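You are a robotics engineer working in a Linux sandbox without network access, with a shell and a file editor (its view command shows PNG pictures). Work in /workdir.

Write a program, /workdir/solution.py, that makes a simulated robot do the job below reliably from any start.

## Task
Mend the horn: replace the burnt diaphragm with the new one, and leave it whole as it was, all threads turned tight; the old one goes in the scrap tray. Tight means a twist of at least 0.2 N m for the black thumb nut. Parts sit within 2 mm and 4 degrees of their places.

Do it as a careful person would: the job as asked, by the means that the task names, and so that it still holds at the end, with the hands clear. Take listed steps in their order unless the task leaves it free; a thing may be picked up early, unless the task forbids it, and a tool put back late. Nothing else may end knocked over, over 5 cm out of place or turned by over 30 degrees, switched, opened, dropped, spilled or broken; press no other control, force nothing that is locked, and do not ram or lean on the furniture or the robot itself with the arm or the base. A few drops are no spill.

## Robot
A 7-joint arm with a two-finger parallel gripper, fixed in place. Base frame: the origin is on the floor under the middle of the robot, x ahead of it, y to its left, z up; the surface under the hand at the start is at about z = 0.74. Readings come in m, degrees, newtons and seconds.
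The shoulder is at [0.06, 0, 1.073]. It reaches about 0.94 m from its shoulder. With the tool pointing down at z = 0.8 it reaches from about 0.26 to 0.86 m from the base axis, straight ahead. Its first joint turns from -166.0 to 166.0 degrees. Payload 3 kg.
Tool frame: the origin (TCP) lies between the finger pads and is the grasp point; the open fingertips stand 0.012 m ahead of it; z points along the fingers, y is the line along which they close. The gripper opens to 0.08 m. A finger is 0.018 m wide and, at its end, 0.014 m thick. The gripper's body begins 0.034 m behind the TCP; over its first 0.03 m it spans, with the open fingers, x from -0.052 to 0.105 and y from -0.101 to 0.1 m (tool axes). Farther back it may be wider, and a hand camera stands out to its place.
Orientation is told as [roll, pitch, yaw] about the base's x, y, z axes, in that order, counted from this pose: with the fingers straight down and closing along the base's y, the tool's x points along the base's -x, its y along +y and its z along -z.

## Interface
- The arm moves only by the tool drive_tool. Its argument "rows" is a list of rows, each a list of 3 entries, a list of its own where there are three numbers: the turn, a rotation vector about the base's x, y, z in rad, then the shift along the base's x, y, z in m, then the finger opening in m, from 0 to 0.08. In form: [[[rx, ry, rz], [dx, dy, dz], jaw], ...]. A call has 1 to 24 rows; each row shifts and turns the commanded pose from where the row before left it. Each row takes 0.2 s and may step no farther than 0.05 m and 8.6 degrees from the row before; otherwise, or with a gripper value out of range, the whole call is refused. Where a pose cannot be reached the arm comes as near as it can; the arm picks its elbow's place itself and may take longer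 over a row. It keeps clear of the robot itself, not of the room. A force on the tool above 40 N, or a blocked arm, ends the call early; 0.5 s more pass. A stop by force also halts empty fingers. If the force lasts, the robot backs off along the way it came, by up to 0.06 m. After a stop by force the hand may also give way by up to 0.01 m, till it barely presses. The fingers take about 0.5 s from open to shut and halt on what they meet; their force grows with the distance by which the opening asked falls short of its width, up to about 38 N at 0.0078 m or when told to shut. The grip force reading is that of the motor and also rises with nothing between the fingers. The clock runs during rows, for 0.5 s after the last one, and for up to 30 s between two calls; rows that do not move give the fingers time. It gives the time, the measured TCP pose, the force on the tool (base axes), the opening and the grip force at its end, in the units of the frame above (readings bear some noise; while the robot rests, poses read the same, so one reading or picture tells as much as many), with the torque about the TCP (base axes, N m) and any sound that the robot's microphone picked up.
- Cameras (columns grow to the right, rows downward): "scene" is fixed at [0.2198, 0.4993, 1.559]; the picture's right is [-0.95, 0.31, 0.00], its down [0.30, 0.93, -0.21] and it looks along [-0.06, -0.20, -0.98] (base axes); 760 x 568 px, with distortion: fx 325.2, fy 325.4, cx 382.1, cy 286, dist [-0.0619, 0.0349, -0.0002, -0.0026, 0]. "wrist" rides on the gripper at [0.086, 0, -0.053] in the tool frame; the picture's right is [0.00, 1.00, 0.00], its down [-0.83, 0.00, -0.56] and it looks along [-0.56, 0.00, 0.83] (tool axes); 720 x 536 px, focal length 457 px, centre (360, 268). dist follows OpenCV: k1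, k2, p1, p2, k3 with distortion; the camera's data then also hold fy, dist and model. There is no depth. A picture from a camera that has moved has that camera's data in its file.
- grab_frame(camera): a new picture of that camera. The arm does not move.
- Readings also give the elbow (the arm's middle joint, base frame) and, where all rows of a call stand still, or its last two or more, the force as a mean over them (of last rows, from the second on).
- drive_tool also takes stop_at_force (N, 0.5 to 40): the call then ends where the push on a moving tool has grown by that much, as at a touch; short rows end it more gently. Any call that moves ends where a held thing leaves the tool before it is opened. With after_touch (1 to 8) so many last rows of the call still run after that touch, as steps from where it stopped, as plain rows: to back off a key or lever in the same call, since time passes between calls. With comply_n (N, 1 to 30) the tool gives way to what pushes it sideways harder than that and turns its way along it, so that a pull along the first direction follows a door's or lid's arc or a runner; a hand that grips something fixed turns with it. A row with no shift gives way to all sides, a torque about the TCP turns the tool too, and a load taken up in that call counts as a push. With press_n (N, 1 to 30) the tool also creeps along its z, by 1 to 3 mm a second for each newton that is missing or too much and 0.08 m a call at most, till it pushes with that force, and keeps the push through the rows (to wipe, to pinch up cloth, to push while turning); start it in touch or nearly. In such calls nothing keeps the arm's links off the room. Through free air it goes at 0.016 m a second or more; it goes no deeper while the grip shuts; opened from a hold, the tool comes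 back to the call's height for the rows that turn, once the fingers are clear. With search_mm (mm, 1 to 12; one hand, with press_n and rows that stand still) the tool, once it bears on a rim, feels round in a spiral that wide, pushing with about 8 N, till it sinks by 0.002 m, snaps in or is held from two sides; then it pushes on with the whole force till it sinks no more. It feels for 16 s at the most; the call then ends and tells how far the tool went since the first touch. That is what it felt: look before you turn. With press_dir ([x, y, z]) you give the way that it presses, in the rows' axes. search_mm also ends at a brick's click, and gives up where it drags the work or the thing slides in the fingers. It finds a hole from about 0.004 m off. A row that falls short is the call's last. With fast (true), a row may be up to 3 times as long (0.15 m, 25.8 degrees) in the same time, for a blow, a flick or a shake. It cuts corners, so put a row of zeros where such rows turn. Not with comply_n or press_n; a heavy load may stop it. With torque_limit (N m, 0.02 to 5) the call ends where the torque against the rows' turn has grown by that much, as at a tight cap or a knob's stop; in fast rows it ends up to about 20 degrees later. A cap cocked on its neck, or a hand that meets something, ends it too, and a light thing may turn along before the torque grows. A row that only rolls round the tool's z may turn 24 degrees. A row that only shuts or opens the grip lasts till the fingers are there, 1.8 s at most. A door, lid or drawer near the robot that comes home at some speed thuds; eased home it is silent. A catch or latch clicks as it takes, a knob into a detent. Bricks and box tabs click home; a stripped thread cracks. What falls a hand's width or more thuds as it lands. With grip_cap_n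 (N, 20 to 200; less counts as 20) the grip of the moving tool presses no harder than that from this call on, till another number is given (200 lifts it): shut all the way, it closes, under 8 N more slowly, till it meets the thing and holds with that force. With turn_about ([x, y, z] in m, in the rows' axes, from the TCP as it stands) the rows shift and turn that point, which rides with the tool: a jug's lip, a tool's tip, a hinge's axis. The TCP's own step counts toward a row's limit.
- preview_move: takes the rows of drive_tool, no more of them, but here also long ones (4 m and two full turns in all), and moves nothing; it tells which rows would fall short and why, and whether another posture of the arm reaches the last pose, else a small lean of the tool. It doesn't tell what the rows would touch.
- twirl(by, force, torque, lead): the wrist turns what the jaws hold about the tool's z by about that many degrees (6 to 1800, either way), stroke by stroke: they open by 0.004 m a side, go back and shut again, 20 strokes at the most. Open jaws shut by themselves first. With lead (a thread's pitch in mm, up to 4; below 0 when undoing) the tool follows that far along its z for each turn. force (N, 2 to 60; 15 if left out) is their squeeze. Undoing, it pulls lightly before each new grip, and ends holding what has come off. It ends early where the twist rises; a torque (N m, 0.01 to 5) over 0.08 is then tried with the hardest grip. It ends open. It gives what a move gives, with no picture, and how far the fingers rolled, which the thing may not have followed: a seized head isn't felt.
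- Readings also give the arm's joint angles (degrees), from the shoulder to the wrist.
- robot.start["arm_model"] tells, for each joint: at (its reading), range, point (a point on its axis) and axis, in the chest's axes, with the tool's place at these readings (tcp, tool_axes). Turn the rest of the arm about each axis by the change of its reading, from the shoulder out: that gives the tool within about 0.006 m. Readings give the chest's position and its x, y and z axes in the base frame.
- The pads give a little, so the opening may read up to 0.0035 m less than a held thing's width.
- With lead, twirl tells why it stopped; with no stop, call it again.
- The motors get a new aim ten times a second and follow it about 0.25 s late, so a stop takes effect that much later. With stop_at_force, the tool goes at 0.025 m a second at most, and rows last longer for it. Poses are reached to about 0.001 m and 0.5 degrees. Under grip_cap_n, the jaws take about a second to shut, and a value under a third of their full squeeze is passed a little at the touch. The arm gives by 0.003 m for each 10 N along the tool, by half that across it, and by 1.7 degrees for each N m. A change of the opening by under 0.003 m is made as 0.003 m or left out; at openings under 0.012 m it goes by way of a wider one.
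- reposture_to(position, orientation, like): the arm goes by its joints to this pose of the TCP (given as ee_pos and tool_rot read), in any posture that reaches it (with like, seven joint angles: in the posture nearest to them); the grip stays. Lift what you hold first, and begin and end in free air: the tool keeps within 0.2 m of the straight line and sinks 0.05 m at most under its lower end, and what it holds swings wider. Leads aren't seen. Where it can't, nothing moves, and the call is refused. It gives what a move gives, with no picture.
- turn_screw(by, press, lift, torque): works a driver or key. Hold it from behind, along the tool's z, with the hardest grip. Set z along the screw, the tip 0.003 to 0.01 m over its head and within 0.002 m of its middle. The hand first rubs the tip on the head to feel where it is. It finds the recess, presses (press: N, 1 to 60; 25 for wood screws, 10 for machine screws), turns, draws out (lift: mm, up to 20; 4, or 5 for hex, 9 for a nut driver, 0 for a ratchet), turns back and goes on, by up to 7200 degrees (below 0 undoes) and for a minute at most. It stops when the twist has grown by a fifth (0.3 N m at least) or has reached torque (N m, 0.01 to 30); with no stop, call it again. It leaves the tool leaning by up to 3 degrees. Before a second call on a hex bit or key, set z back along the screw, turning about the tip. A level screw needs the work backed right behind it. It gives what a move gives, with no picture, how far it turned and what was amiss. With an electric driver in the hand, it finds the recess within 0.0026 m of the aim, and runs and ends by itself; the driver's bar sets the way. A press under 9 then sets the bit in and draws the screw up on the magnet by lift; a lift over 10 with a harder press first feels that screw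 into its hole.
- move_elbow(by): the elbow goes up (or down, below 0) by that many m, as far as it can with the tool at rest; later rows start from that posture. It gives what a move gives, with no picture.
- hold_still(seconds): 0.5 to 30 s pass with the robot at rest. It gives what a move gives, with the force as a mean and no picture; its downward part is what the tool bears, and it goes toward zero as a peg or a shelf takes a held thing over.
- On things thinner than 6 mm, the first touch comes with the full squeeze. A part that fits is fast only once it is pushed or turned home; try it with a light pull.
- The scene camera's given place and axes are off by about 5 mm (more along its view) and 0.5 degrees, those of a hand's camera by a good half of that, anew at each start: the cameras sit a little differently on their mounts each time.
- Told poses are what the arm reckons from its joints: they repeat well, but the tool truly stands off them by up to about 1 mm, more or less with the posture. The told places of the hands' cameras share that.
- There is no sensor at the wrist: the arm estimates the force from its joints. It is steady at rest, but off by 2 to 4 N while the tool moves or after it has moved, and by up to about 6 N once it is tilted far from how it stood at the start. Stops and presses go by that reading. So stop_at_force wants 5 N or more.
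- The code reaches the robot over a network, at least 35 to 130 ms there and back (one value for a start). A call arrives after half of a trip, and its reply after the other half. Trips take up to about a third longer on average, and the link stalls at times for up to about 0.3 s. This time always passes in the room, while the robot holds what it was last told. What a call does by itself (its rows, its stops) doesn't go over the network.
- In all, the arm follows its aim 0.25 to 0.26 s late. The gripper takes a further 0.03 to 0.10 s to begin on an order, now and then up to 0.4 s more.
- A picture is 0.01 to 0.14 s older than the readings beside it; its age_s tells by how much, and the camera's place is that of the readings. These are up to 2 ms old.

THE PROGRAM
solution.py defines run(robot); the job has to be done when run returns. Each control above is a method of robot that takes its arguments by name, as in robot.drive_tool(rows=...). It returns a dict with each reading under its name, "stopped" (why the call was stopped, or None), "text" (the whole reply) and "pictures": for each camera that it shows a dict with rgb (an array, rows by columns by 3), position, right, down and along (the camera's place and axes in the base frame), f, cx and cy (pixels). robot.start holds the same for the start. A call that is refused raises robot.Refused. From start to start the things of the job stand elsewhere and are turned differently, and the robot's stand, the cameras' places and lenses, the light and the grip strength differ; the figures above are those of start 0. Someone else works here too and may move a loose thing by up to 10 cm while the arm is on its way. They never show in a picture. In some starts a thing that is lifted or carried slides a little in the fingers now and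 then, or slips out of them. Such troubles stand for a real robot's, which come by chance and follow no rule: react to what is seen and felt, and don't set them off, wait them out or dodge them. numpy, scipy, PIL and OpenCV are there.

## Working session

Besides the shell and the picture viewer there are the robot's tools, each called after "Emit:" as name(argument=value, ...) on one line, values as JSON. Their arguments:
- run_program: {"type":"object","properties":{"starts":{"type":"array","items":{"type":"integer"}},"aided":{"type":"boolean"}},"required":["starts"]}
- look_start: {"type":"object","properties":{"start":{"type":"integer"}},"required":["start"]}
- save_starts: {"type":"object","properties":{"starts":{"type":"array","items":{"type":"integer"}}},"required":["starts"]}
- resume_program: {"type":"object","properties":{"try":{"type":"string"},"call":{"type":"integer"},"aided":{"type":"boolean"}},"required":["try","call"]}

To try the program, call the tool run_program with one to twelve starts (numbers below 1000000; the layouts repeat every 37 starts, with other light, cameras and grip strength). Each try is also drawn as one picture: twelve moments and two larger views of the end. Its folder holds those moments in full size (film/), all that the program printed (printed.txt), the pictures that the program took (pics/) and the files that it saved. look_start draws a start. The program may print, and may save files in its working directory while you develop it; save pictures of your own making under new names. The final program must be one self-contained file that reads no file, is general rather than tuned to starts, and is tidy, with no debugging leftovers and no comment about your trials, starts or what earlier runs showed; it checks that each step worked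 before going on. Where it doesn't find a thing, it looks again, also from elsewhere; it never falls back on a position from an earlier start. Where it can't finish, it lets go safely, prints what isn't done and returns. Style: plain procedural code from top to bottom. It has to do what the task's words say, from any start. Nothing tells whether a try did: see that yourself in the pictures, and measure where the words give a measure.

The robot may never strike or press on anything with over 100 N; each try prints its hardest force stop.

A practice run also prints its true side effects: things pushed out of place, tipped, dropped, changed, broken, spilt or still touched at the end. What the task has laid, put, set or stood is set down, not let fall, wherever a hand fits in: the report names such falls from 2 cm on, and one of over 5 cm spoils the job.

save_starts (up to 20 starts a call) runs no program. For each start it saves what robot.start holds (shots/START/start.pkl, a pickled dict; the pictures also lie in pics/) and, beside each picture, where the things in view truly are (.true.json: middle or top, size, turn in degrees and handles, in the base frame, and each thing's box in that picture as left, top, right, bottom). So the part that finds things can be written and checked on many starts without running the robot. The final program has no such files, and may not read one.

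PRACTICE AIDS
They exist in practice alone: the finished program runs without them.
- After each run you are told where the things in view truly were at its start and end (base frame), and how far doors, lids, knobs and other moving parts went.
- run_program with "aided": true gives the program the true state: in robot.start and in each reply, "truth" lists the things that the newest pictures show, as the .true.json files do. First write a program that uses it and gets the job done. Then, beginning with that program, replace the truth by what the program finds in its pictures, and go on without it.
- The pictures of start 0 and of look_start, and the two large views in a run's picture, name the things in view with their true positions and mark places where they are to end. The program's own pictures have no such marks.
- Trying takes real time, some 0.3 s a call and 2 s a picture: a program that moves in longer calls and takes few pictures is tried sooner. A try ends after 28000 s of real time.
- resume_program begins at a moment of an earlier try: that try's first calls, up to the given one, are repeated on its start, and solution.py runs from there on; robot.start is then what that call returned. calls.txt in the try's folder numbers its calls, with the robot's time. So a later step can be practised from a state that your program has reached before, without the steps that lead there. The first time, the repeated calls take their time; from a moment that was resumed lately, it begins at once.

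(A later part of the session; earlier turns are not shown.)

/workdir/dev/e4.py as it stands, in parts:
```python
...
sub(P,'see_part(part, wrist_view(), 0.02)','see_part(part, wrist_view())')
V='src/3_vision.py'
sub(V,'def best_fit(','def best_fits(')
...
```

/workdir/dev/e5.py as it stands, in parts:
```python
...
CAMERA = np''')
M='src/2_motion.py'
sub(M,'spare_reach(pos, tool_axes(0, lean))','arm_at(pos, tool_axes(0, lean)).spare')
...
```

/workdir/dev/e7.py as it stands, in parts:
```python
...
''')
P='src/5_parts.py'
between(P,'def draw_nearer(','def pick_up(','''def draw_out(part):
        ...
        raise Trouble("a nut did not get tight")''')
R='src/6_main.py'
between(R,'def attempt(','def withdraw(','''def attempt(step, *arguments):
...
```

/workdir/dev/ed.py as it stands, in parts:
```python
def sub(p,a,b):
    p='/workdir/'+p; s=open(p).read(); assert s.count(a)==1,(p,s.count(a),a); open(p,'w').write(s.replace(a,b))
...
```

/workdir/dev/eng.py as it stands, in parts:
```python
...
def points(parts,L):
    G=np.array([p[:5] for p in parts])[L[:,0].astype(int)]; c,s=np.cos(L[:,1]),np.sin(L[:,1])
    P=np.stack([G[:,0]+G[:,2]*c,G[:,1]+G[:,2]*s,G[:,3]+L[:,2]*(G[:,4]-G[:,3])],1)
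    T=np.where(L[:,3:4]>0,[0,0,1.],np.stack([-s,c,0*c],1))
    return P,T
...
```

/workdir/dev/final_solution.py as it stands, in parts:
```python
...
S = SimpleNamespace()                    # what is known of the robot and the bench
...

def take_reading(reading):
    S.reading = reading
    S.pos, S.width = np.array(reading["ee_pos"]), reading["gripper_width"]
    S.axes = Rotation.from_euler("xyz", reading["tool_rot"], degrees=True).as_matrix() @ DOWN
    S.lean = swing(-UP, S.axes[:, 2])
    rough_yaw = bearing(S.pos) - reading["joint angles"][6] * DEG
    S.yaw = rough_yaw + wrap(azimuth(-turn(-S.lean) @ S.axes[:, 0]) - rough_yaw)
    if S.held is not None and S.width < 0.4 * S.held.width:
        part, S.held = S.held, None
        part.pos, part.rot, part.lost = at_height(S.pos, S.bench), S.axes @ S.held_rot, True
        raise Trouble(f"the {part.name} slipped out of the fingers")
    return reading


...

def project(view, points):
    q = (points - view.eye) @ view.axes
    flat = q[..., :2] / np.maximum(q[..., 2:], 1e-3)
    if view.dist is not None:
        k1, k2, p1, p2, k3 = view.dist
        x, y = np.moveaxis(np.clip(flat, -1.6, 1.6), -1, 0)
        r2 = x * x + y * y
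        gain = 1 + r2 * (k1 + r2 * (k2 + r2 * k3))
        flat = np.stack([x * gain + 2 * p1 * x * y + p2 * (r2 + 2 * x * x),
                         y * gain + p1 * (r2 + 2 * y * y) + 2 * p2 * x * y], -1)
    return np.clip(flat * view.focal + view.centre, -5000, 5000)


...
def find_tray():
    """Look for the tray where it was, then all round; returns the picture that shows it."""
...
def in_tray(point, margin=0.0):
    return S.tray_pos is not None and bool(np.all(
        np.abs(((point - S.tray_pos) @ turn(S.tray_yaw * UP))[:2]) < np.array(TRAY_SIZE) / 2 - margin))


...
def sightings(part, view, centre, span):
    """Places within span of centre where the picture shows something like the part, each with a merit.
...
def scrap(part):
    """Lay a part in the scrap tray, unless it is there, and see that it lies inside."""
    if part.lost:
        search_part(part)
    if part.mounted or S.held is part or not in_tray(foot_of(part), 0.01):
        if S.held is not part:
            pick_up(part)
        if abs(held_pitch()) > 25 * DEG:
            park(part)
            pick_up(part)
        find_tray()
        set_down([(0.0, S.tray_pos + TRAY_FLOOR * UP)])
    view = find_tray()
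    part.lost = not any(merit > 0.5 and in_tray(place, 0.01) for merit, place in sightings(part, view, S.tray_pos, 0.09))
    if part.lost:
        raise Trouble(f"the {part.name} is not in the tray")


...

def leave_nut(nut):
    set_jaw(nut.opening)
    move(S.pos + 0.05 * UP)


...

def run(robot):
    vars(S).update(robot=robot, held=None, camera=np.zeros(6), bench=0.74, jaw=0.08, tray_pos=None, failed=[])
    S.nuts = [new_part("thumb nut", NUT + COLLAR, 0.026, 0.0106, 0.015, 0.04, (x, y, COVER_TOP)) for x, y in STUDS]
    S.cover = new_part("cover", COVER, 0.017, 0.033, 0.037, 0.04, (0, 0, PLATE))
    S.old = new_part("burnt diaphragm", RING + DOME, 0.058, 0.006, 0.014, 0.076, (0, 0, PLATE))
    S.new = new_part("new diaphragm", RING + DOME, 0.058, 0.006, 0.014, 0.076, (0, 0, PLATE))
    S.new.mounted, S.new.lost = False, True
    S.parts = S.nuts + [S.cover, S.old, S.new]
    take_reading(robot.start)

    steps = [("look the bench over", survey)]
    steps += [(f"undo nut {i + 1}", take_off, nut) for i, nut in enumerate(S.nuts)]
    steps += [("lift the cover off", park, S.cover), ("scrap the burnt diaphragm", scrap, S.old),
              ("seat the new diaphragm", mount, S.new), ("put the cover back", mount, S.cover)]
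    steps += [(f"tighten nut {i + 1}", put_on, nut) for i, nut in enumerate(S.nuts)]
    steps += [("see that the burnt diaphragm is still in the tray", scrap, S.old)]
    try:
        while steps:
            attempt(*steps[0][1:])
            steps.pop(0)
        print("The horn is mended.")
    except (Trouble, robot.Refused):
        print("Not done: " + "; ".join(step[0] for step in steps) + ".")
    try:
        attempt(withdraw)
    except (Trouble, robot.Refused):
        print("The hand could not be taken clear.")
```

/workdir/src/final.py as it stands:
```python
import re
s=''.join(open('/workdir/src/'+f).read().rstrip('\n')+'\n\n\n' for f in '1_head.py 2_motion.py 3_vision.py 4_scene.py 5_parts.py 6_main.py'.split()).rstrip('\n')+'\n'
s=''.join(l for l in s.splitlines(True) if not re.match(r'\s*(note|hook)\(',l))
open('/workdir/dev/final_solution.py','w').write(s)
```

```bash
cd /workdir; cat dev/ed.py | head -20; python3 - <<'E'
import sys; sys.path.insert(0,'dev')
from ed import sub
sub('src/5_parts.py','''    view = find_tray()
    part.lost = not any(merit > 0.5 and in_tray(place, 0.01) for merit, place in sightings(part, view, S.tray_pos, 0.09))
''','''    view = find_tray()
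    seen_at = sightings(part, view, S.tray_pos, 0.09)
    part.lost = not any(merit > 0.5 and in_tray(place, 0.01) for merit, place in seen_at)
''')
sub('src/2_motion.py','''def take_reading(reading):
''','''def take_reading(reading):
    """Keep the tool's measured pose, and check that the part in the hand is still there."""
''')
sub('src/3_vision.py','''def project(view, points):
''','''def project(view, points):
    """The pixels at which the view shows these points."""
''')
sub('src/6_main.py','''def run(robot):
''','''def run(robot):
    """Do the job step by step; if a step cannot be done, tell what is left and take the hand away."""
''')
sub('src/5_parts.py','''def leave_nut(nut):
''','''def leave_nut(nut):
    """Open the fingers and rise clear of a nut that stays on its stud."""
''')
E
sh src/exp.sh x4.py; python3 src/final.py; python3 dev/lint.py dev/final_solution.py
```

```text
def sub(p,a,b):
    p='/workdir/'+p; s=open(p).read(); assert s.count(a)==1,(p,s.count(a),a); open(p,'w').write(s.replace(a,b))
def between(p,a,b,new):
    p='/workdir/'+p; s=open(p).read(); i=s.index(a); j=s.index(b,i) if b else len(s); open(p,'w').write(s[:i]+new+s[j:])
unused top ['run']
S stored never read []
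```

Emit:
run_program(starts=[219,220,221,222,223,224], aided=true)

```text
start 219: the program ran to its end; ended at 2199 s after 1115 calls; force stops 0; side effects: none; picture: runs/033_start219/film.png
truly, at the start (base frame, m): horn driver middle [0.463, 0.553, 0.801], turned -29.0 degrees; diaphragm middle [0.644, 0.383, 0.749], turned 31.0 degrees; driver cover middle [0.463, 0.553, 0.854], turned -29.0 degrees; black thumb nut middle [0.486, 0.593, 0.862], turned -29.0 degrees; black thumb nut middle [0.417, 0.552, 0.862], turned -29.0 degrees; black thumb nut middle [0.486, 0.513, 0.862], turned -29.0 degrees; scrap tray top [0.23, 0.6, 0.744], turned 0.0 degrees
truly, at the end (base frame, m): horn driver middle [0.464, 0.552, 0.802], turned -30.0 degrees; diaphragm middle [0.644, 0.383, 0.749], turned 31.0 degrees; driver cover middle [0.369, 0.554, 0.8], turned -51.0 degrees; black thumb nut middle [0.299, 0.457, 0.748], turned 27.0 degrees; black thumb nut middle [0.359, 0.393, 0.748], turned 11.0 degrees; black thumb nut middle [0.639, 0.481, 0.748], turned 30.0 degrees; burnt diaphragm middle [0.464, 0.552, 0.841], turned -30.0 degrees; scrap tray top [0.23, 0.6, 0.744], turned 0.0 degrees
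Setback: the thumb nut slipped out of the fingers.
Setback: the cover slipped out of the fingers.
Setback: the cover was not found.
Setback: the cover was not found.
Setback: the cover was not found.
Setback: the cover was not found.
Setback: the cover was not found.
Setback: the cover was not found.
Setback: the cover was not found.
Setback: the cover was not found.
Not done: lift the cover off; scrap the burnt diaphragm; seat the new diaphragm; put the cover back; tighten nut 1; tighten nut 2; tighten nut 3; see that the burnt diaphragm is still in the tray.

start 220: the program ran to its end; ended at 1970 s after 919 calls; force stops 0; side effects: none; picture: runs/033_start220/film.png
truly, at the start (base frame, m): horn driver middle [0.342, 0.481, 0.801], turned 9.0 degrees; diaphragm middle [0.616, 0.545, 0.749], turned -8.0 degrees; driver cover middle [0.342, 0.481, 0.854], turned 9.0 degrees; black thumb nut middle [0.335, 0.526, 0.862], turned 9.0 degrees; black thumb nut middle [0.306, 0.452, 0.862], turned 9.0 degrees; black thumb nut middle [0.385, 0.465, 0.862], turned 9.0 degrees; scrap tray top [0.384, 0.673, 0.744], turned 75.0 degrees; blue lead middle [-0.05, 0.514, 0.743]; blue plug middle [-0.026, 0.638, 0.747], turned 0.0 degrees; blue plug middle [-0.074, 0.638, 0.747], turned 0.0 degrees; test speaker middle [-0.05, 0.785, 0.786], turned 0.0 degrees; yellow plug middle [-0.157, 0.638, 0.747], turned 0.0 degrees
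truly, at the end (base frame, m): horn driver middle [0.342, 0.48, 0.801], turned 9.0 degrees; driver cover middle [0.343, 0.479, 0.854], turned 9.0 degrees; black thumb nut middle [0.335, 0.525, 0.862], turned 151.0 degrees; black thumb nut middle [0.307, 0.451, 0.862], turned -116.0 degrees; black thumb nut middle [0.385, 0.463, 0.862], turned 31.0 degrees; burnt diaphragm middle [0.383, 0.674, 0.753], turned -88.0 degrees; scrap tray top [0.384, 0.673, 0.744], turned 75.0 degrees; scrap tray middle [0.384, 0.673, 0.752], turned 75.0 degrees; horn driver leaflet middle [0.399, 0.881, 0.873], turned 0.0 degrees
Setback: the new diaphragm slipped out of the fingers.
Setback: the new diaphragm slipped out of the fingers.
Setback: the new diaphragm slipped out of the fingers.
Setback: the thumb nut slipped out of the fingers.
Setback: the thumb nut slipped out of the fingers.
Setback: the thumb nut did not come to rest on its place.
The horn is mended.

start 221: the program ran to its end; ended at 1610 s after 721 calls; force stops 0; side effects: none; picture: runs/033_start221/film.png
truly, at the start (base frame, m): horn driver middle [0.385, 0.518, 0.801], turned -55.0 degrees; diaphragm middle [0.565, 0.503, 0.749], turned 170.0 degrees; driver cover middle [0.385, 0.518, 0.854], turned -55.0 degrees; black thumb nut middle [0.422, 0.544, 0.862], turned -55.0 degrees; black thumb nut middle [0.343, 0.538, 0.862], turned -55.0 degrees; black thumb nut middle [0.388, 0.472, 0.862], turned -55.0 degrees; scrap tray top [0.18, 0.65, 0.744], turned 0.0 degrees; scrap tray middle [0.18, 0.65, 0.752], turned 0.0 degrees
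truly, at the end (base frame, m): horn driver middle [0.386, 0.519, 0.801], turned -55.0 degrees; driver cover middle [0.386, 0.519, 0.854], turned -55.0 degrees; black thumb nut middle [0.423, 0.545, 0.862], turned 80.0 degrees; black thumb nut middle [0.344, 0.538, 0.862], turned -137.0 degrees; black thumb nut middle [0.39, 0.473, 0.862], turned 120.0 degrees; burnt diaphragm middle [0.181, 0.65, 0.753], turned 150.0 degrees; scrap tray top [0.18, 0.65, 0.744], turned 0.0 degrees; scrap tray middle [0.18, 0.65, 0.752], turned 0.0 degrees; blue plug middle [-0.076, 0.638, 0.747], turned 0.0 degrees; horn driver leaflet middle [0.334, 0.852, 0.873], turned -5.0 degrees; blue lead middle [-0.1, 0.514, 0.743]; blue plug middle [-0.124, 0.638, 0.747], turned 0.0 degrees; test speaker middle [-0.1, 0.785, 0.786], turned 0.0 degrees
Setback: the thumb nut slipped out of the fingers.
Setback: the cover slipped out of the fingers.
Setback: the thumb nut slipped out of the fingers.
Setback: the thumb nut slipped out of the fingers.
The horn is mended.

start 222: the program ran to its end; ended at 2083 s after 926 calls; force stops 0; side effects: none; picture: runs/033_start222/film.png
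truly, at the start (base frame, m): horn driver middle [0.484, 0.448, 0.801], turned -1.0 degrees; diaphragm middle [0.692, 0.478, 0.749], turned -23.0 degrees; driver cover middle [0.484, 0.447, 0.854], turned -1.0 degrees; black thumb nut middle [0.484, 0.494, 0.862], turned -1.0 degrees; black thumb nut middle [0.444, 0.425, 0.862], turned -1.0 degrees; black thumb nut middle [0.523, 0.424, 0.862], turned -1.0 degrees; scrap tray top [0.28, 0.5, 0.744], turned 0.0 degrees; scrap tray middle [0.28, 0.5, 0.752], turned 0.0 degrees; horn driver leaflet middle [0.365, 0.781, 0.873], turned 6.0 degrees; blue plug middle [0.024, 0.488, 0.747], turned 0.0 degrees
truly, at the end (base frame, m): horn driver middle [0.484, 0.446, 0.801], turned -2.0 degrees; driver cover middle [0.483, 0.447, 0.854], turned -2.0 degrees; black thumb nut middle [0.485, 0.492, 0.862], turned -150.0 degrees; black thumb nut middle [0.443, 0.425, 0.862], turned 170.0 degrees; black thumb nut middle [0.522, 0.422, 0.862], turned -35.0 degrees; burnt diaphragm middle [0.274, 0.505, 0.753], turned 46.0 degrees; scrap tray top [0.274, 0.503, 0.744], turned -2.0 degrees; scrap tray middle [0.274, 0.503, 0.752], turned -2.0 degrees; blue plug middle [0.024, 0.488, 0.747], turned 0.0 degrees; blue lead middle [0.0, 0.364, 0.743]; blue plug middle [-0.024, 0.488, 0.747], turned 0.0 degrees; test speaker middle [0.0, 0.635, 0.786], turned 0.0 degrees; horn driver leaflet middle [0.365, 0.781, 0.873], turned 6.0 degrees
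Setback: the thumb nut slipped out of the fingers.
Setback: the burnt diaphragm slipped out of the fingers.
Setback: the hand met something on its way down.
Setback: the hand met something on its way down.
Setback: the hand met something on its way down.
Setback: the burnt diaphragm did not come to rest on its place.
Setback: the burnt diaphragm did not come to rest on its place.
Setback: the burnt diaphragm did not come to rest on its place.
Setback: the new diaphragm slipped out of the fingers.
Setback: the new diaphragm slipped out of the fingers.
Setback: the cover slipped out of the fingers.
The horn is mended.

start 223: the program ran to its end; ended at 1560 s after 769 calls; force stops 0; side effects: none; picture: runs/033_start223/film.png
truly, at the start (base frame, m): horn driver middle [0.414, 0.607, 0.801], turned 1.0 degrees; diaphragm middle [0.605, 0.52, 0.749], turned -151.0 degrees; driver cover middle [0.414, 0.607, 0.854], turned 1.0 degrees; black thumb nut middle [0.413, 0.653, 0.862], turned 1.0 degrees; black thumb nut middle [0.374, 0.583, 0.862], turned 1.0 degrees; black thumb nut middle [0.454, 0.585, 0.862], turned 1.0 degrees; scrap tray top [0.23, 0.65, 0.744], turned 0.0 degrees; scrap tray middle [0.23, 0.65, 0.752], turned 0.0 degrees
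truly, at the end (base frame, m): horn driver middle [0.415, 0.607, 0.801], turned 1.0 degrees; driver cover middle [0.415, 0.607, 0.854], turned 1.0 degrees; black thumb nut middle [0.414, 0.653, 0.862], turned -23.0 degrees; black thumb nut middle [0.375, 0.583, 0.862], turned 44.0 degrees; black thumb nut middle [0.455, 0.584, 0.862], turned 149.0 degrees; burnt diaphragm middle [0.231, 0.651, 0.753], turned -23.0 degrees; scrap tray top [0.23, 0.65, 0.744], turned 0.0 degrees; scrap tray middle [0.23, 0.65, 0.752], turned 0.0 degrees; blue plug middle [-0.026, 0.635, 0.747], turned -4.0 degrees; blue lead middle [-0.053, 0.514, 0.743]; blue plug middle [-0.074, 0.641, 0.747], turned 2.0 degrees; test speaker middle [-0.05, 0.785, 0.786], turned 0.0 degrees; horn driver leaflet middle [0.318, 0.921, 0.873], turned -2.0 degrees
Setback: the thumb nut slipped out of the fingers.
Setback: the new diaphragm slipped out of the fingers.
Setback: the new diaphragm slipped out of the fingers.
Setback: the thumb nut slipped out of the fingers.
Setback: the thumb nut slipped out of the fingers.
The horn is mended.

start 224: the program ran to its end; ended at 624 s after 338 calls; force stops 0; side effects: hd burnt on the floor; hd burnt was dropped, not set down; picture: runs/033_start224/film.png
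truly, at the start (base frame, m): horn driver middle [0.445, 0.652, 0.801], turned 5.0 degrees; diaphragm middle [0.371, 0.478, 0.749], turned -16.0 degrees; driver cover middle [0.445, 0.652, 0.854], turned 5.0 degrees; black thumb nut middle [0.441, 0.698, 0.862], turned 5.0 degrees; black thumb nut middle [0.407, 0.625, 0.862], turned 5.0 degrees; black thumb nut middle [0.487, 0.632, 0.862], turned 5.0 degrees; scrap tray top [0.18, 0.65, 0.744], turned 0.0 degrees; scrap tray middle [0.18, 0.65, 0.752], turned 0.0 degrees
truly, at the end (base frame, m): horn driver middle [0.445, 0.651, 0.802], turned 5.0 degrees; diaphragm middle [0.371, 0.478, 0.749], turned -16.0 degrees; driver cover middle [0.589, 0.508, 0.762], turned -51.0 degrees; black thumb nut middle [0.289, 0.543, 0.748], turned 103.0 degrees; black thumb nut middle [0.473, 0.463, 0.748], turned 34.0 degrees; black thumb nut middle [0.273, 0.467, 0.748], turned 50.0 degrees; scrap tray top [0.18, 0.656, 0.744], turned -1.0 degrees
Setback: the burnt diaphragm slipped out of the fingers.
Setback: the arm fell short: None.
Setback: it found no way there; nothing moved.
Setback: it found no way there; nothing moved.
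Setback: it found no way there; nothing moved.
Setback: it found no way there; nothing moved.
Setback: it found no way there; nothing moved.
Setback: it found no way there; nothing moved.
Setback: it found no way there; nothing moved.
Not done: scrap the burnt diaphragm; seat the new diaphragm; put the cover back; tighten nut 1; tighten nut 2; tighten nut 3; see that the burnt diaphragm is still in the tray.
Setback: it found no way there; nothing moved.
Setback: it found no way there; nothing moved.
Setback: it found no way there; nothing moved.
Setback: it found no way there; nothing moved.
Setback: it found no way there; nothing moved.
Setback: it found no way there; nothing moved.
Setback: it found no way there; nothing moved.
Setback: it found no way there; nothing moved.
Setback: it found no way there; nothing moved.
The hand could not be taken clear.
```

View /workdir/runs/033_start219/film.png

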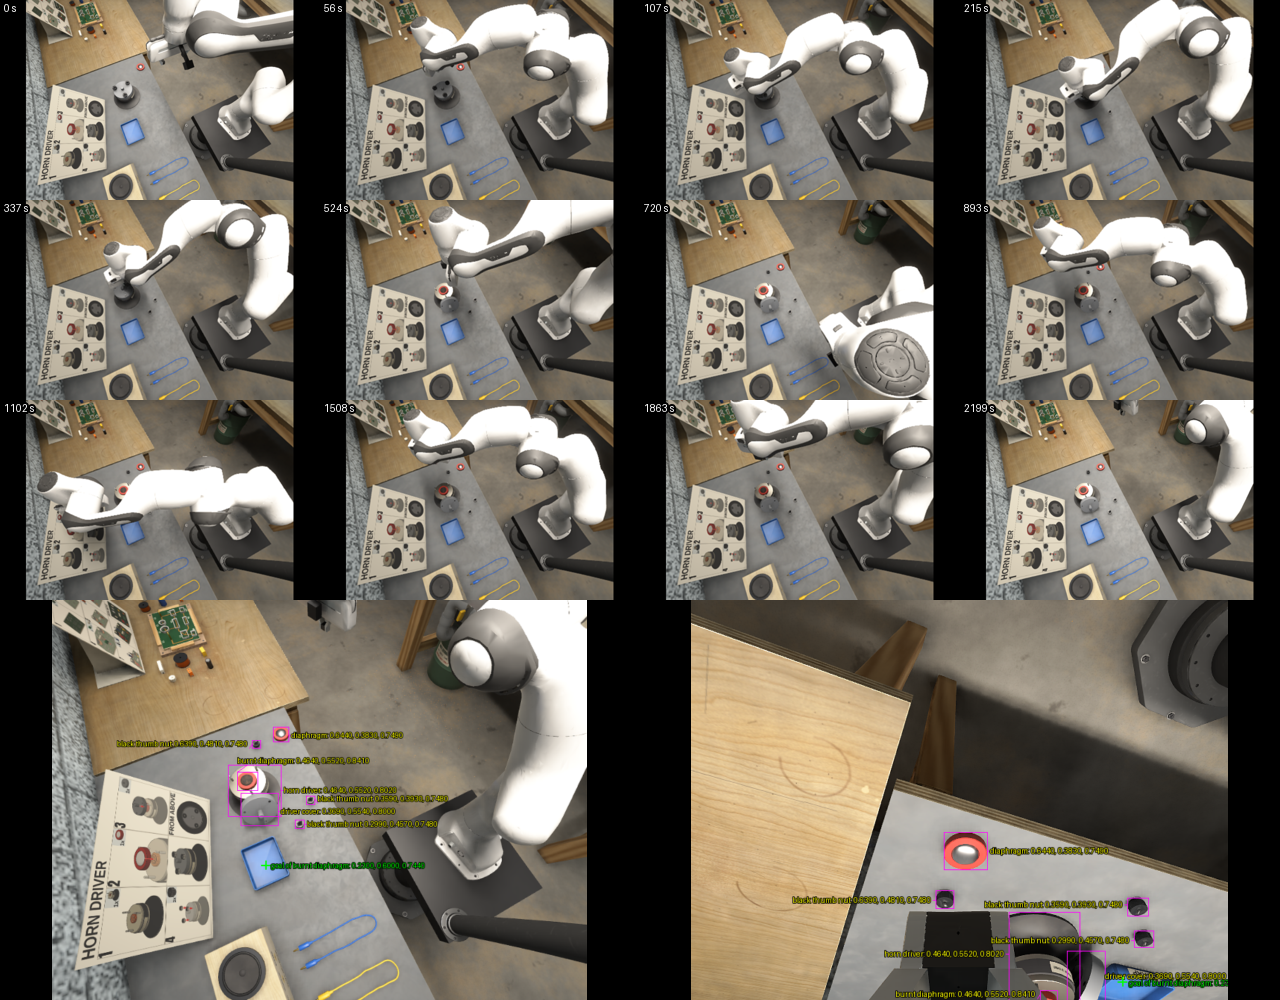

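View /workdir/runs/033_start224/film.png

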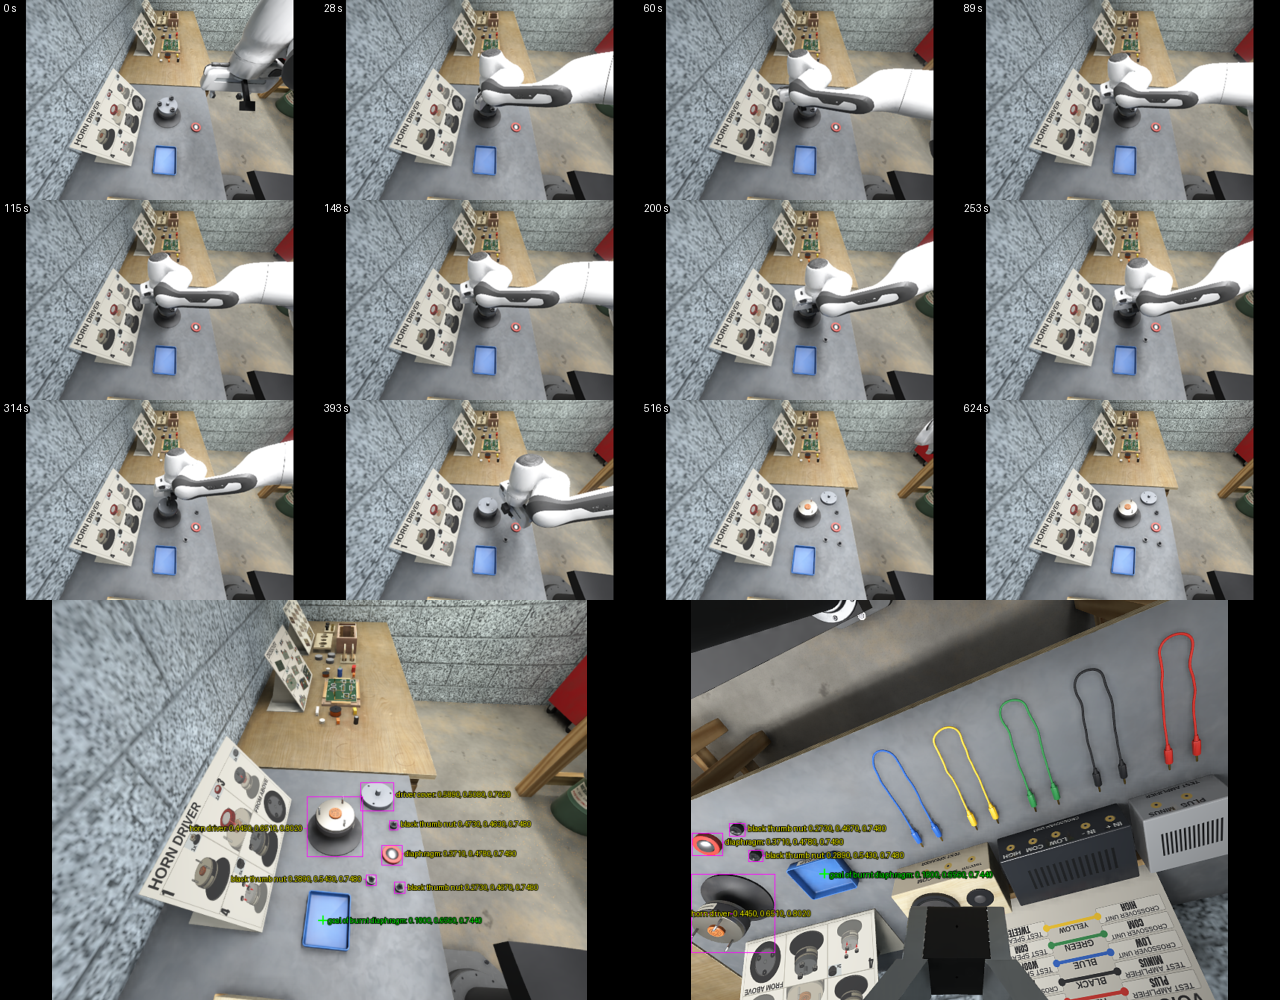

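```bash
cd /workdir; grep -n -A45 'FAULT burnt' runs/033_start224/log.txt | grep -v 'lying' | cut -c1-230 | head -60; echo ....; tail -42 runs/033_start224/log.txt | cut -c1-200 | head -24
```

```text
359: FAULT burnt diaphragm 1 7
360-   drive 7 {} t470.4 p[0.1725, 0.6079, 0.9954] r[0.5, 4.8, 74.6] F[0.7, 0.4, -0.4] T[-0.03, 0.1, -0.16] w0.0000 g35 J[65, 19, 15, 103, -4, 62, 7]  ['heard: thud, thud, thud']
361- TROUBLE the burnt diaphragm slipped out of the fingers
362-   drive 2 {} t471.4 p[0.1725, 0.6079, 0.9954] r[0.5, 4.8, 74.6] F[0.7, 0.5, -0.4] T[-0.04, 0.1, -0.13] w0.0000 g35 J[65, 19, 15, 103, -4, 62, 7]  
363-   drive 4 {} t472.8 p[0.1565, 0.5205, 1.037] r[0.3, 9.9, 79.3] F[-0.2, 0.8, 0.0] T[0.02, 0.01, 0.07] w0.0000 g34 J[63, 4, 16, 116, -1, 69, 1]  
364-    PIC 26 held None
365-      truth horn[0.445, 0.651, 0.802] y5 t0; diap[0.371, 0.478, 0.749] y-16 t0; cove[0.589, 0.508, 0.762] y-51 t0; nut[0.289, 0.543, 0.748] y103 t0; nut[0.473, 0.463, 0.748] y34 t0; nut[0.273, 0.467, 0.748] y50 t0; tray[0.18, 
375-   drive 12 {} t476.9 p[0.256, 0.5766, 1.037] r[0.0, 10.1, 159.6] F[-1.3, -0.5, 0.3] T[0.03, -0.11, -0.09] w0.0000 g35 J[56, 13, 19, 107, -16, 62, -76]  
376-    PIC 27 held None
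377-      truth horn[0.445, 0.651, 0.802] y5 t0; diap[0.371, 0.478, 0.749] y-16 t0; cove[0.589, 0.508, 0.762] y-51 t0; nut[0.289, 0.543, 0.748] y103 t0; nut[0.473, 0.463, 0.748] y34 t0; nut[0.273, 0.467, 0.748] y50 t0; tray[0.18, 
387-   drive 12 {} t481.0 p[0.3134, 0.4754, 1.1108] r[0.0, 6.5, 80.8] F[-0.4, 0.6, -0.4] T[0.09, 0.05, -0.14] w0.0000 g35 J[49, 0, 12, 110, -2, 74, -17]  
388-   drive 4 {} t482.3 p[0.3246, 0.4483, 1.1302] r[0.2, 7.8, 59.6] F[-0.6, -0.7, 0.3] T[0.18, -0.01, 0.01] w0.0000 g35 J[47, -2, 11, 110, 0, 79, 0]  
389-    PIC 28 held None
390-      truth horn[0.445, 0.651, 0.802] y5 t0; diap[0.371, 0.478, 0.749] y-16 t0; cove[0.589, 0.508, 0.762] y-51 t0; nut[0.289, 0.543, 0.748] y103 t0; nut[0.473, 0.463, 0.748] y34 t0; nut[0.273, 0.467, 0.748] y50 t0;
404-   drive 11 {} t486.9 p[0.3924, 0.7113, 0.9436] r[-0.3, 0.0, -10.8] F[-0.4, -0.4, -0.8] T[0.14, 0.0, -0.07] w0.0000 g35 J[64, 55, 1, 51, -1, 73, 76]  
....
   drive 4 {} t597.6 p[-0.3212, 0.303, 1.2649] r[-0.3, 0.1, 67.5] F[0.0, 0.3, -0.6] T[0.01, 0.04, 0.03] w0.0000 g34 J[66, 60, 124, 98, -51, 114, 115]  
 TROUBLE it found no way there; nothing moved
   drive 2 {} t598.6 p[-0.3212, 0.303, 1.2649] r[-0.3, 0.1, 67.5] F[0.0, 0.3, -0.6] T[0.03, 0.02, 0.04] w0.0000 g35 J[66, 60, 124, 98, -51, 114, 115]  
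   elbow t599.5 p[-0.3212, 0.303, 1.2649] r[-0.3, 0.1, 67.5] F[0.0, 0.3, -0.6] T[0.03, 0.02, 0.03] w0.0000 g35 J[66, 60, 124, 98, -51, 114, 115]  
   drive 4 {} t600.3 p[-0.3212, 0.303, 1.2649] r[-0.3, 0.1, 67.5] F[0.0, 0.3, -0.6] T[0.01, 0.03, 0.05] w0.0000 g35 J[66, 60, 124, 98, -51, 114, 115]  
 TROUBLE it found no way there; nothing moved
   drive 2 {} t601.3 p[-0.3212, 0.303, 1.2649] r[-0.3, 0.1, 67.5] F[0.0, 0.4, -0.6] T[0.01, 0.02, 0.03] w0.0000 g35 J[66, 60, 124, 98, -51, 114, 115]  
   elbow t602.1 p[-0.3212, 0.303, 1.2649] r[-0.3, 0.1, 67.5] F[0.0, 0.3, -0.6] T[0.04, 0.03, 0.03] w0.0000 g35 J[66, 60, 124, 98, -51, 114, 115]  
   drive 4 {} t602.9 p[-0.3212, 0.303, 1.2649] r[-0.3, 0.1, 67.5] F[-0.1, 0.3, -0.6] T[0.02, 0.02, 0.04] w0.0000 g35 J[66, 60, 124, 98, -51, 114, 115]  
 TROUBLE it found no way there; nothing moved
   drive 2 {} t603.9 p[-0.3212, 0.303, 1.2649] r[-0.3, 0.1, 67.5] F[0.0, 0.3, -0.6] T[0.03, 0.0, 0.05] w0.0000 g35 J[66, 60, 124, 98, -51, 114, 115]  
   elbow t604.8 p[-0.3212, 0.303, 1.2649] r[-0.3, 0.1, 67.5] F[0.0, 0.3, -0.6] T[0.02, 0.04, 0.05] w0.0000 g34 J[66, 60, 124, 98, -51, 114, 115]  
   drive 4 {} t605.5 p[-0.3212, 0.303, 1.2649] r[-0.3, 0.1, 67.5] F[0.0, 0.3, -0.6] T[0.01, 0.03, 0.05] w0.0000 g35 J[66, 60, 124, 98, -51, 114, 115]  
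 TROUBLE it found no way there; nothing moved
   drive 2 {} t606.6 p[-0.3212, 0.303, 1.2649] r[-0.3, 0.1, 67.5] F[0.0, 0.3, -0.6] T[0.02, 0.03, 0.04] w0.0000 g35 J[66, 60, 124, 98, -51, 114, 115]  
   elbow t607.4 p[-0.3212, 0.303, 1.2649] r[-0.3, 0.1, 67.5] F[0.0, 0.3, -0.6] T[0.02, 0.02, 0.04] w0.0000 g35 J[66, 60, 124, 98, -51, 114, 115]  
   drive 4 {} t608.2 p[-0.3212, 0.303, 1.2649] r[-0.3, 0.1, 67.5] F[0.0, 0.3, -0.6] T[0.01, 0.02, 0.06] w0.0000 g35 J[66, 60, 124, 98, -51, 114, 115]  
 TROUBLE it found no way there; nothing moved
   drive 2 {} t609.2 p[-0.3212, 0.303, 1.2649] r[-0.3, 0.1, 67.5] F[0.0, 0.3, -0.6] T[0.03, 0.03, 0.04] w0.0000 g35 J[66, 60, 124, 98, -51, 114, 115]  
   elbow t610.1 p[-0.3212, 0.303, 1.2649] r[-0.3, 0.1, 67.5] F[0.0, 0.3, -0.6] T[0.02, 0.02, 0.04] w0.0000 g35 J[66, 60, 124, 98, -51, 114, 115]  
   drive 4 {} t610.9 p[-0.3212, 0.303, 1.2649] r[-0.3, 0.1, 67.5] F[-0.1, 0.3, -0.6] T[0.0, 0.02, 0.05] w0.0000 g35 J[66, 60, 124, 98, -51, 114, 115]  
 TROUBLE it found no way there; nothing moved
   drive 2 {} t611.9 p[-0.3212, 0.303, 1.2649] r[-0.3, 0.1, 67.5] F[0.0, 0.3, -0.6] T[0.02, 0.03, 0.06] w0.0000 g35 J[66, 60, 124, 98, -51, 114, 115]  
   elbow t612.7 p[-0.3212, 0.303, 1.2649] r[-0.3, 0.1, 67.5] F[0.0, 0.3, -0.6] T[0.02, 0.03, 0.03] w0.0000 g35 J[66, 60, 124, 98, -51, 114, 115]  
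```

```bash
cd /workdir; sed -n '404,$p' runs/033_start224/log.txt | grep -v 'lying\|truth' | sed -e 's/F\[[^]]*\] T\[[^]]*\] w[0-9.]* g[0-9]* //' | cut -c1-170 | head -75
```

```text
   drive 11 {} t486.9 p[0.3924, 0.7113, 0.9436] r[-0.3, 0.0, -10.8] J[64, 55, 1, 51, -1, 73, 76]  
    PIC 29 held None
   drive 12 {} t490.0 p[0.4531, 0.6367, 0.9448] r[0.0, 0.0, 69.5] J[48, 44, 14, 71, -11, 65, -6]  
    PIC 30 held None
   drive 12 {} t493.0 p[0.5245, 0.6321, 0.9453] r[0.2, 0.0, 149.4] J[41, 57, 24, 52, -21, 74, -88]  
    PIC 31 held None
   drive 14 {} t499.6 p[0.1362, 0.5136, 1.1299] r[-0.1, 8.0, 81.4] J[49, -2, 31, 110, 1, 79, 0]  
    PIC 32 held None
   drive 12 {} t504.0 p[0.474, 0.3163, 1.1296] r[0.2, 8.1, 37.7] J[26, -1, 10, 110, 0, 79, 0]  
    PIC 33 held None
   drive 17 {} t509.7 p[-0.0619, 0.5058, 1.1297] r[-0.2, 7.6, 103.0] J[57, -3, 44, 110, 1, 79, -1]  
    PIC 34 held None
   drive 22 {} t515.5 p[0.5619, 0.1382, 1.1299] r[0.1, 8.3, 15.4] J[13, -1, 1, 110, 0, 79, 0]  
    PIC 35 held None
   drive 12 {} t519.3 p[0.2532, 0.327, 1.1298] r[0.0, 7.9, 59.8] J[39, -28, 17, 135, 7, 79, -7]  
    PIC 36 held None
   drive 5 {} t521.7 p[0.1163, 0.3771, 1.13] r[-0.2, 8.2, 81.5] J[50, -29, 26, 134, 11, 80, -11]  
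    PIC 37 held None
   drive 9 {} t525.6 p[0.3617, 0.2303, 1.13] r[-0.1, 7.8, 37.2] J[27, -27, 8, 135, 3, 79, -3]  
    PIC 38 held None
   drive 12 {} t530.5 p[-0.0285, 0.3692, 1.1303] r[0.4, 8.3, 103.7] J[69, -30, 28, 134, 13, 81, -13]  
    PIC 39 held None
   drive 16 {} t535.6 p[0.4262, 0.1012, 1.1302] r[-0.2, 7.7, 15.1] J[24, -27, -7, 135, -3, 79, 3]  
    PIC 40 held None
   drive 20 {} t541.1 p[0.3624, 0.6652, 1.0371] r[-0.1, 0.0, -10.5] J[56, 36, 13, 71, -8, 73, 80]  
    PIC 41 held None
   drive 12 {} t544.1 p[0.4145, 0.5713, 1.0361] r[0.1, 0.0, 69.4] J[39, 25, 23, 91, -10, 65, -5]  
    PIC 42 held None
   drive 12 {} t547.2 p[0.5157, 0.6069, 1.0357] r[0.2, 0.2, 149.5] J[36, 47, 30, 57, -22, 80, -87]  
    PIC 43 held None
   drive 11 {} t557.5 p[0.5024, 0.5121, 0.9989] r[-0.2, 0.0, 75.7] J[31, 27, 21, 92, -11, 61, -19]  
   drive 16 {} t561.3 p[0.4623, 0.3791, 0.945] r[0.2, 0.0, -35.2] J[36, 10, 6, 125, -1, 44, 79]  
    PIC 44 held None
   drive 12 {} t564.4 p[0.4715, 0.2733, 0.9434] r[-0.2, -0.1, 45.5] J[25, 1, 7, 137, 0, 40, -11]  
    PIC 45 held None
   drive 12 {} t567.4 p[0.5784, 0.2644, 0.945] r[0.2, 0.2, 125.2] J[16, 14, 10, 118, -4, 46, -95]  
    PIC 46 held None
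   drive 24 {} t576.1 p[-0.1796, 0.4465, 0.9448] r[-0.2, -0.2, 79.0] J[73, 4, 45, 134, -5, 41, 43]  
   drive 8 {} t580.3 p[-0.3219, 0.3033, 0.9448] r[-0.4, 0.1, 67.5] J[55, 60, 93, 132, -65, 73, 117]  
 TROUBLE the arm fell short: None
   drive 2 {} t581.2 p[-0.3216, 0.3037, 0.9448] r[-0.3, 0.1, 67.5] J[55, 60, 93, 132, -65, 73, 117]  
   elbow t582.1 p[-0.3216, 0.3037, 0.9448] r[-0.3, 0.1, 67.5] J[55, 60, 93, 132, -65, 73, 117]  
   drive 4 {} t583.6 p[-0.3214, 0.3027, 1.1057] r[-0.3, 0.1, 67.5] J[58, 68, 113, 121, -59, 97, 118]  
 TROUBLE it found no way there; nothing moved
   drive 2 {} t584.7 p[-0.3215, 0.3029, 1.1056] r[-0.3, 0.1, 67.5] J[58, 68, 113, 121, -59, 97, 118]  
   elbow t585.5 p[-0.3215, 0.3029, 1.1055] r[-0.3, 0.1, 67.5] J[58, 68, 113, 121, -59, 97, 118]  
   drive 4 {} t587.0 p[-0.3213, 0.3028, 1.2652] r[-0.3, 0.1, 67.5] J[66, 60, 124, 98, -51, 114, 115]  
 TROUBLE it found no way there; nothing moved
   drive 2 {} t588.1 p[-0.3212, 0.303, 1.2649] r[-0.3, 0.1, 67.5] J[66, 60, 124, 98, -51, 114, 115]  
   elbow t588.9 p[-0.3212, 0.303, 1.2649] r[-0.3, 0.1, 67.5] J[66, 60, 124, 98, -51, 114, 115]  
   drive 4 {} t589.7 p[-0.3212, 0.303, 1.2649] r[-0.3, 0.1, 67.5] J[66, 60, 124, 98, -51, 114, 115]  
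 TROUBLE it found no way there; nothing moved
   drive 2 {} t590.7 p[-0.3212, 0.303, 1.2649] r[-0.3, 0.1, 67.5] J[66, 60, 124, 98, -51, 114, 115]  
   elbow t591.6 p[-0.3212, 0.303, 1.2649] r[-0.3, 0.1, 67.5] J[66, 60, 124, 98, -51, 114, 115]  
   drive 4 {} t592.3 p[-0.3212, 0.303, 1.2649] r[-0.3, 0.1, 67.5] J[66, 60, 124, 98, -51, 114, 115]  
 TROUBLE it found no way there; nothing moved
   drive 2 {} t593.4 p[-0.3212, 0.303, 1.2649] r[-0.3, 0.1, 67.5] J[66, 60, 124, 98, -51, 114, 115]  
   elbow t594.2 p[-0.3212, 0.303, 1.2649] r[-0.3, 0.1, 67.5] J[66, 60, 124, 98, -51, 114, 115]  
   drive 4 {} t595.0 p[-0.3212, 0.303, 1.2649] r[-0.3, 0.1, 67.5] J[66, 60, 124, 98, -51, 114, 115]  
 TROUBLE it found no way there; nothing moved
   drive 2 {} t596.0 p[-0.3212, 0.303, 1.2649] r[-0.3, 0.1, 67.5] J[66, 60, 124, 98, -51, 114, 115]  
   elbow t596.9 p[-0.3212, 0.303, 1.2649] r[-0.3, 0.1, 67.5] J[66, 60, 124, 98, -51, 114, 115]  
   drive 4 {} t597.6 p[-0.3212, 0.303, 1.2649] r[-0.3, 0.1, 67.5] J[66, 60, 124, 98, -51, 114, 115]  
 TROUBLE it found no way there; nothing moved
   drive 2 {} t598.6 p[-0.3212, 0.303, 1.2649] r[-0.3, 0.1, 67.5] J[66, 60, 124, 98, -51, 114, 115]  
   elbow t599.5 p[-0.3212, 0.303, 1.2649] r[-0.3, 0.1, 67.5] J[66, 60, 124, 98, -51, 114, 115]  
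   drive 4 {} t600.3 p[-0.3212, 0.303, 1.2649] r[-0.3, 0.1, 67.5] J[66, 60, 124, 98, -51, 114, 115]  
 TROUBLE it found no way there; nothing moved
   drive 2 {} t601.3 p[-0.3212, 0.303, 1.2649] r[-0.3, 0.1, 67.5] J[66, 60, 124, 98, -51, 114, 115]  
   elbow t602.1 p[-0.3212, 0.303, 1.2649] r[-0.3, 0.1, 67.5] J[66, 60, 124, 98, -51, 114, 115]  
   drive 4 {} t602.9 p[-0.3212, 0.303, 1.2649] r[-0.3, 0.1, 67.5] J[66, 60, 124, 98, -51, 114, 115]  
 TROUBLE it found no way there; nothing moved
   drive 2 {} t603.9 p[-0.3212, 0.303, 1.2649] r[-0.3, 0.1, 67.5] J[66, 60, 124, 98, -51, 114, 115]  
   elbow t604.8 p[-0.3212, 0.303, 1.2649] r[-0.3, 0.1, 67.5] J[66, 60, 124, 98, -51, 114, 115]  
   drive 4 {} t605.5 p[-0.3212, 0.303, 1.2649] r[-0.3, 0.1, 67.5] J[66, 60, 124, 98, -51, 114, 115]  
```

```bash
cd /workdir; grep -n -B3 -A6 'FAULT cover' runs/033_start219/log.txt | grep -v lying | cut -c1-260; grep -h -o 'cove\[[^;]*;' runs/033_start219/log.txt | tail -1; echo; echo "all cover drops:"; for f in $(grep -l 'cover slipped' runs/*/printed.txt); do d=$(dirname $f); echo -n "$d $(grep -c 'FAULT cover' $d/log.txt) "; grep -A12 'TROUBLE the cover slipped' $d/log.txt | grep -o 'cove\[[^;]*;' | uniq | tr '\n' ' '; echo; done
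```

```text
343-   drive 15 {'stop_at_force': 15} t446.6 p[0.4638, 0.5512, 0.9056] r[0.0, -0.3, 64.2] F[-2.3, 0.5, -3.7] T[0.05, -0.16, -0.11] w0.0164 g42 J[42, 34, 13, 95, -9, 51, -4]  
344- set down cover [0.1032, 0.4563, 0.7402] -10 -0.3 0 -4.352
345-   drive 2 {} t447.8 p[0.4638, 0.5513, 0.9258] r[0.0, -0.3, 64.2] F[-3.3, 0.8, -1.7] T[-0.03, -0.35, -0.04] w0.0164 g42 J[42, 32, 13, 94, -9, 53, -5]  
346: FAULT cover 3 16
347-   drive 16 {} t450.4 p[0.3256, 0.547, 0.9251] r[-0.1, -0.3, 67.4] F[-3.0, 0.6, -1.2] T[0.01, -0.26, 0.1] w0.0000 g30 J[47, 21, 18, 113, -9, 45, 2]  
348- TROUBLE the cover slipped out of the fingers
349-   drive 2 {} t451.4 p[0.3257, 0.547, 0.9251] r[-0.1, -0.3, 67.4] F[-2.8, 0.6, -1.2] T[0.01, -0.23, 0.08] w0.0000 g29 J[47, 21, 18, 113, -9, 45, 2]  
350-   drive 5 {} t452.9 p[0.2868, 0.4661, 1.0369] r[0.2, 10.0, 64.2] F[-0.4, 1.0, 0.1] T[-0.07, 0.03, 0.05] w0.0000 g29 J[44, 2, 20, 118, 0, 68, 0]  
351-    PIC 27 held None
352-      truth horn[0.464, 0.552, 0.802] y-30 t0; diap[0.644, 0.383, 0.749] y31 t0; cove[0.369, 0.554, 0.8] y-51 t65; nut[0.299, 0.457, 0.748] y27 t0; nut[0.359, 0.393, 0.748] y11 t0; nut[0.639, 0.481, 0.748] y30 t0; burn[0.464, 0.552, 0.841] y-30 t0; tray[0.
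cove[0.369, 0.554, 0.8] y-51 t65;

all cover drops:
runs/024_start102 1 cove[0.431, 0.456, 0.762] y-40 t0; 
runs/028_start202 0 cove[0.632, 0.333, 0.762] y-68 t0; 
runs/033_start219 1 cove[0.369, 0.554, 0.8] y-51 t65; 
runs/033_start221 1 cove[0.213, 0.488, 0.762] y-54 t0; 
runs/033_start222 1 cove[0.131, 0.391, 0.762] y-7 t0; 
```

```bash
cd /workdir; cat dev/base.py; ls dev | tr '\n' ' '; ls runs/033_start219 | head -30 | tr '\n' ' '; ls runs/033_start219/pics | sed -n '50,70p' | tr '\n' ' '; cat dev/t25.py | head -30
```

```text
exec(open('/workdir/dev/common.py').read())
for _f in ('2_motion','4_scene','5_parts'): exec(open(f'/workdir/src/{_f}.py').read())
def note(*a): pass
def init():
    vars(S).update(held=None, bench=0.74, tray_pos=None, failed=[])
    S.nuts = [new_part("thumb nut", NUT + COLLAR, 0.026, 0.0106, 0.015, 0.04, (x, y, COVER_TOP)) for x, y in STUDS]
    S.cover = new_part("cover", COVER, 0.017, 0.033, 0.037, 0.04, (0, 0, PLATE))
    S.old = new_part("burnt diaphragm", RING + DOME, 0.058, 0.006, 0.014, 0.076, (0, 0, PLATE))
    S.new = new_part("new diaphragm", RING + DOME, 0.058, 0.006, 0.014, 0.076, (0, 0, PLATE))
    S.new.mounted = False
    S.parts = S.nuts + [S.cover, S.old, S.new]
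def runpic(d,n):
    """n-th picture (1-based, as in log) of a run, with S restored"""
    PP=pickle.load(open(f'/workdir/runs/{d}/pics.pkl','rb')); P=PP[n-1]
    F=sorted(glob.glob(f'/workdir/runs/{d}/pics/*wrist.png'),key=lambda f:int(f.split('/')[-1].split('_')[0]))
    F=F[-len(PP):]
    init(); v=wview(F[n-1],P['width'],P['cam'],P.get('ee')); S.bench=P['bench']; S.horn_pos,S.horn_rot=P['horn']
    for p,m,q in zip(S.parts,P['mounted'],P['pos']): p.mounted=m; p.pos=q
    for p,r in zip(S.parts,P.get('rot',[])): p.rot=r
    if 'tray' in P: S.tray_pos,S.tray_yaw=P['tray']
    if P['held']:
        S.held=[p for p in S.parts if p.name==P['held'][0]][0]; S.held_pos,S.held_rot=P['held'][1:]
    v.truth=P['truth']; return v
__pycache__ base.py common.py e1.py e2.py e3.py e4.py e5.py e6.py e7.py ed.py eng.py final_solution.py g1.py g2.py key.py lint.py moves.py show.py t1.py t10.py t11.py t12.py t13.py t14.py t15.py t16.py t17.py t18.py t19.py t2.py t20.py t21.py t22.py t23.py t24.py t25.py t3.py t4.py t5.py t6.py t7.py t8.py t9.py x1.py x2.py x3.py x4.py x5.py x6.py x7.py x8.py calls.txt film film.png log.txt pics pics.pkl printed.txt solution.py state_0.pkl state_149.pkl state_196.pkl state_30.pkl state_77.pkl 1022_wrist.png 1024_wrist.json 1024_wrist.png 1027_wrist.json 1027_wrist.png 1029_wrist.json 1029_wrist.png 1031_wrist.json 1031_wrist.png 1035_wrist.json 1035_wrist.png 1037_wrist.json 1037_wrist.png 1039_wrist.json 1039_wrist.png 1043_wrist.json 1043_wrist.png 1045_wrist.json 1045_wrist.png 1047_wrist.json 1047_wrist.png exec(open('/workdir/dev/base.py').read())
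import re
# redo map_bench + parking plan offline on the survey pictures of earlier runs
ims=[]
for d in sys.argv[1:]:
    L=open(f'/workdir/runs/{d}/log.txt').read().split('\n'); n=0; cal=[]; wide=[]
    for l in L:
        m=re.match(r' +PIC (\d+)',l)
        if m: n=int(m.group(1))
        if l.startswith('  calibration view'): cal.append(n)
        if l.startswith('calibrated'): wide=[n+1,n+2,n+3]; break
    PP=pickle.load(open(f'/workdir/runs/{d}/pics.pkl','rb'))
    V=[runpic(d,k) for k in wide]+[corrected(runpic(d,k),PP[wide[0]-1]['cam']) for k in cal]
    runpic(d,wide[-1]+4)
    F=sorted(glob.glob(f'/workdir/runs/{d}/state_*.pkl'),key=lambda f:int(f.split('_')[-1][:-4])); st=pickle.load(open(F[1],'rb'))
    old=st['S']['tall']; S.new.pos=st['parts'][5]['pos']
    for p in S.parts[:5]: p.mounted=True
    map_bench(V); t=time.time()
    S.cover.spot=free_spots(S.cover)[0][1]; out=[]
    for p in S.nuts+[S.new]:
        sp=free_spots(p); out.append((round(sp[0][0],1),len(sp)))
        if p is not S.new: p.mounted=False; p.pos=p.spot=sp[0][1]
    print(d,len(old),len(S.tall),out,'%.1fs'%(time.time()-t))
    im=cv2.resize(np.dstack([S.bare*120]*3).astype(np.uint8),None,fx=1,fy=1,interpolation=0)
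    px=lambda p:tuple(int(v) for v in ((p[:2]-S.grid[0,0,:2])/S.cell))
    for p in old: cv2.circle(im,px(p),1,(255,0,255),-1)
    for p in S.tall: cv2.circle(im,px(p),1,(0,160,255),-1)
    for p in S.nuts+[S.cover]: cv2.circle(im,px(p.spot),int(p.radius*250),(0,255,0),1)
    ims.append(im[::-1][:200])
while len(ims)%5: ims.append(0*ims[0])
```

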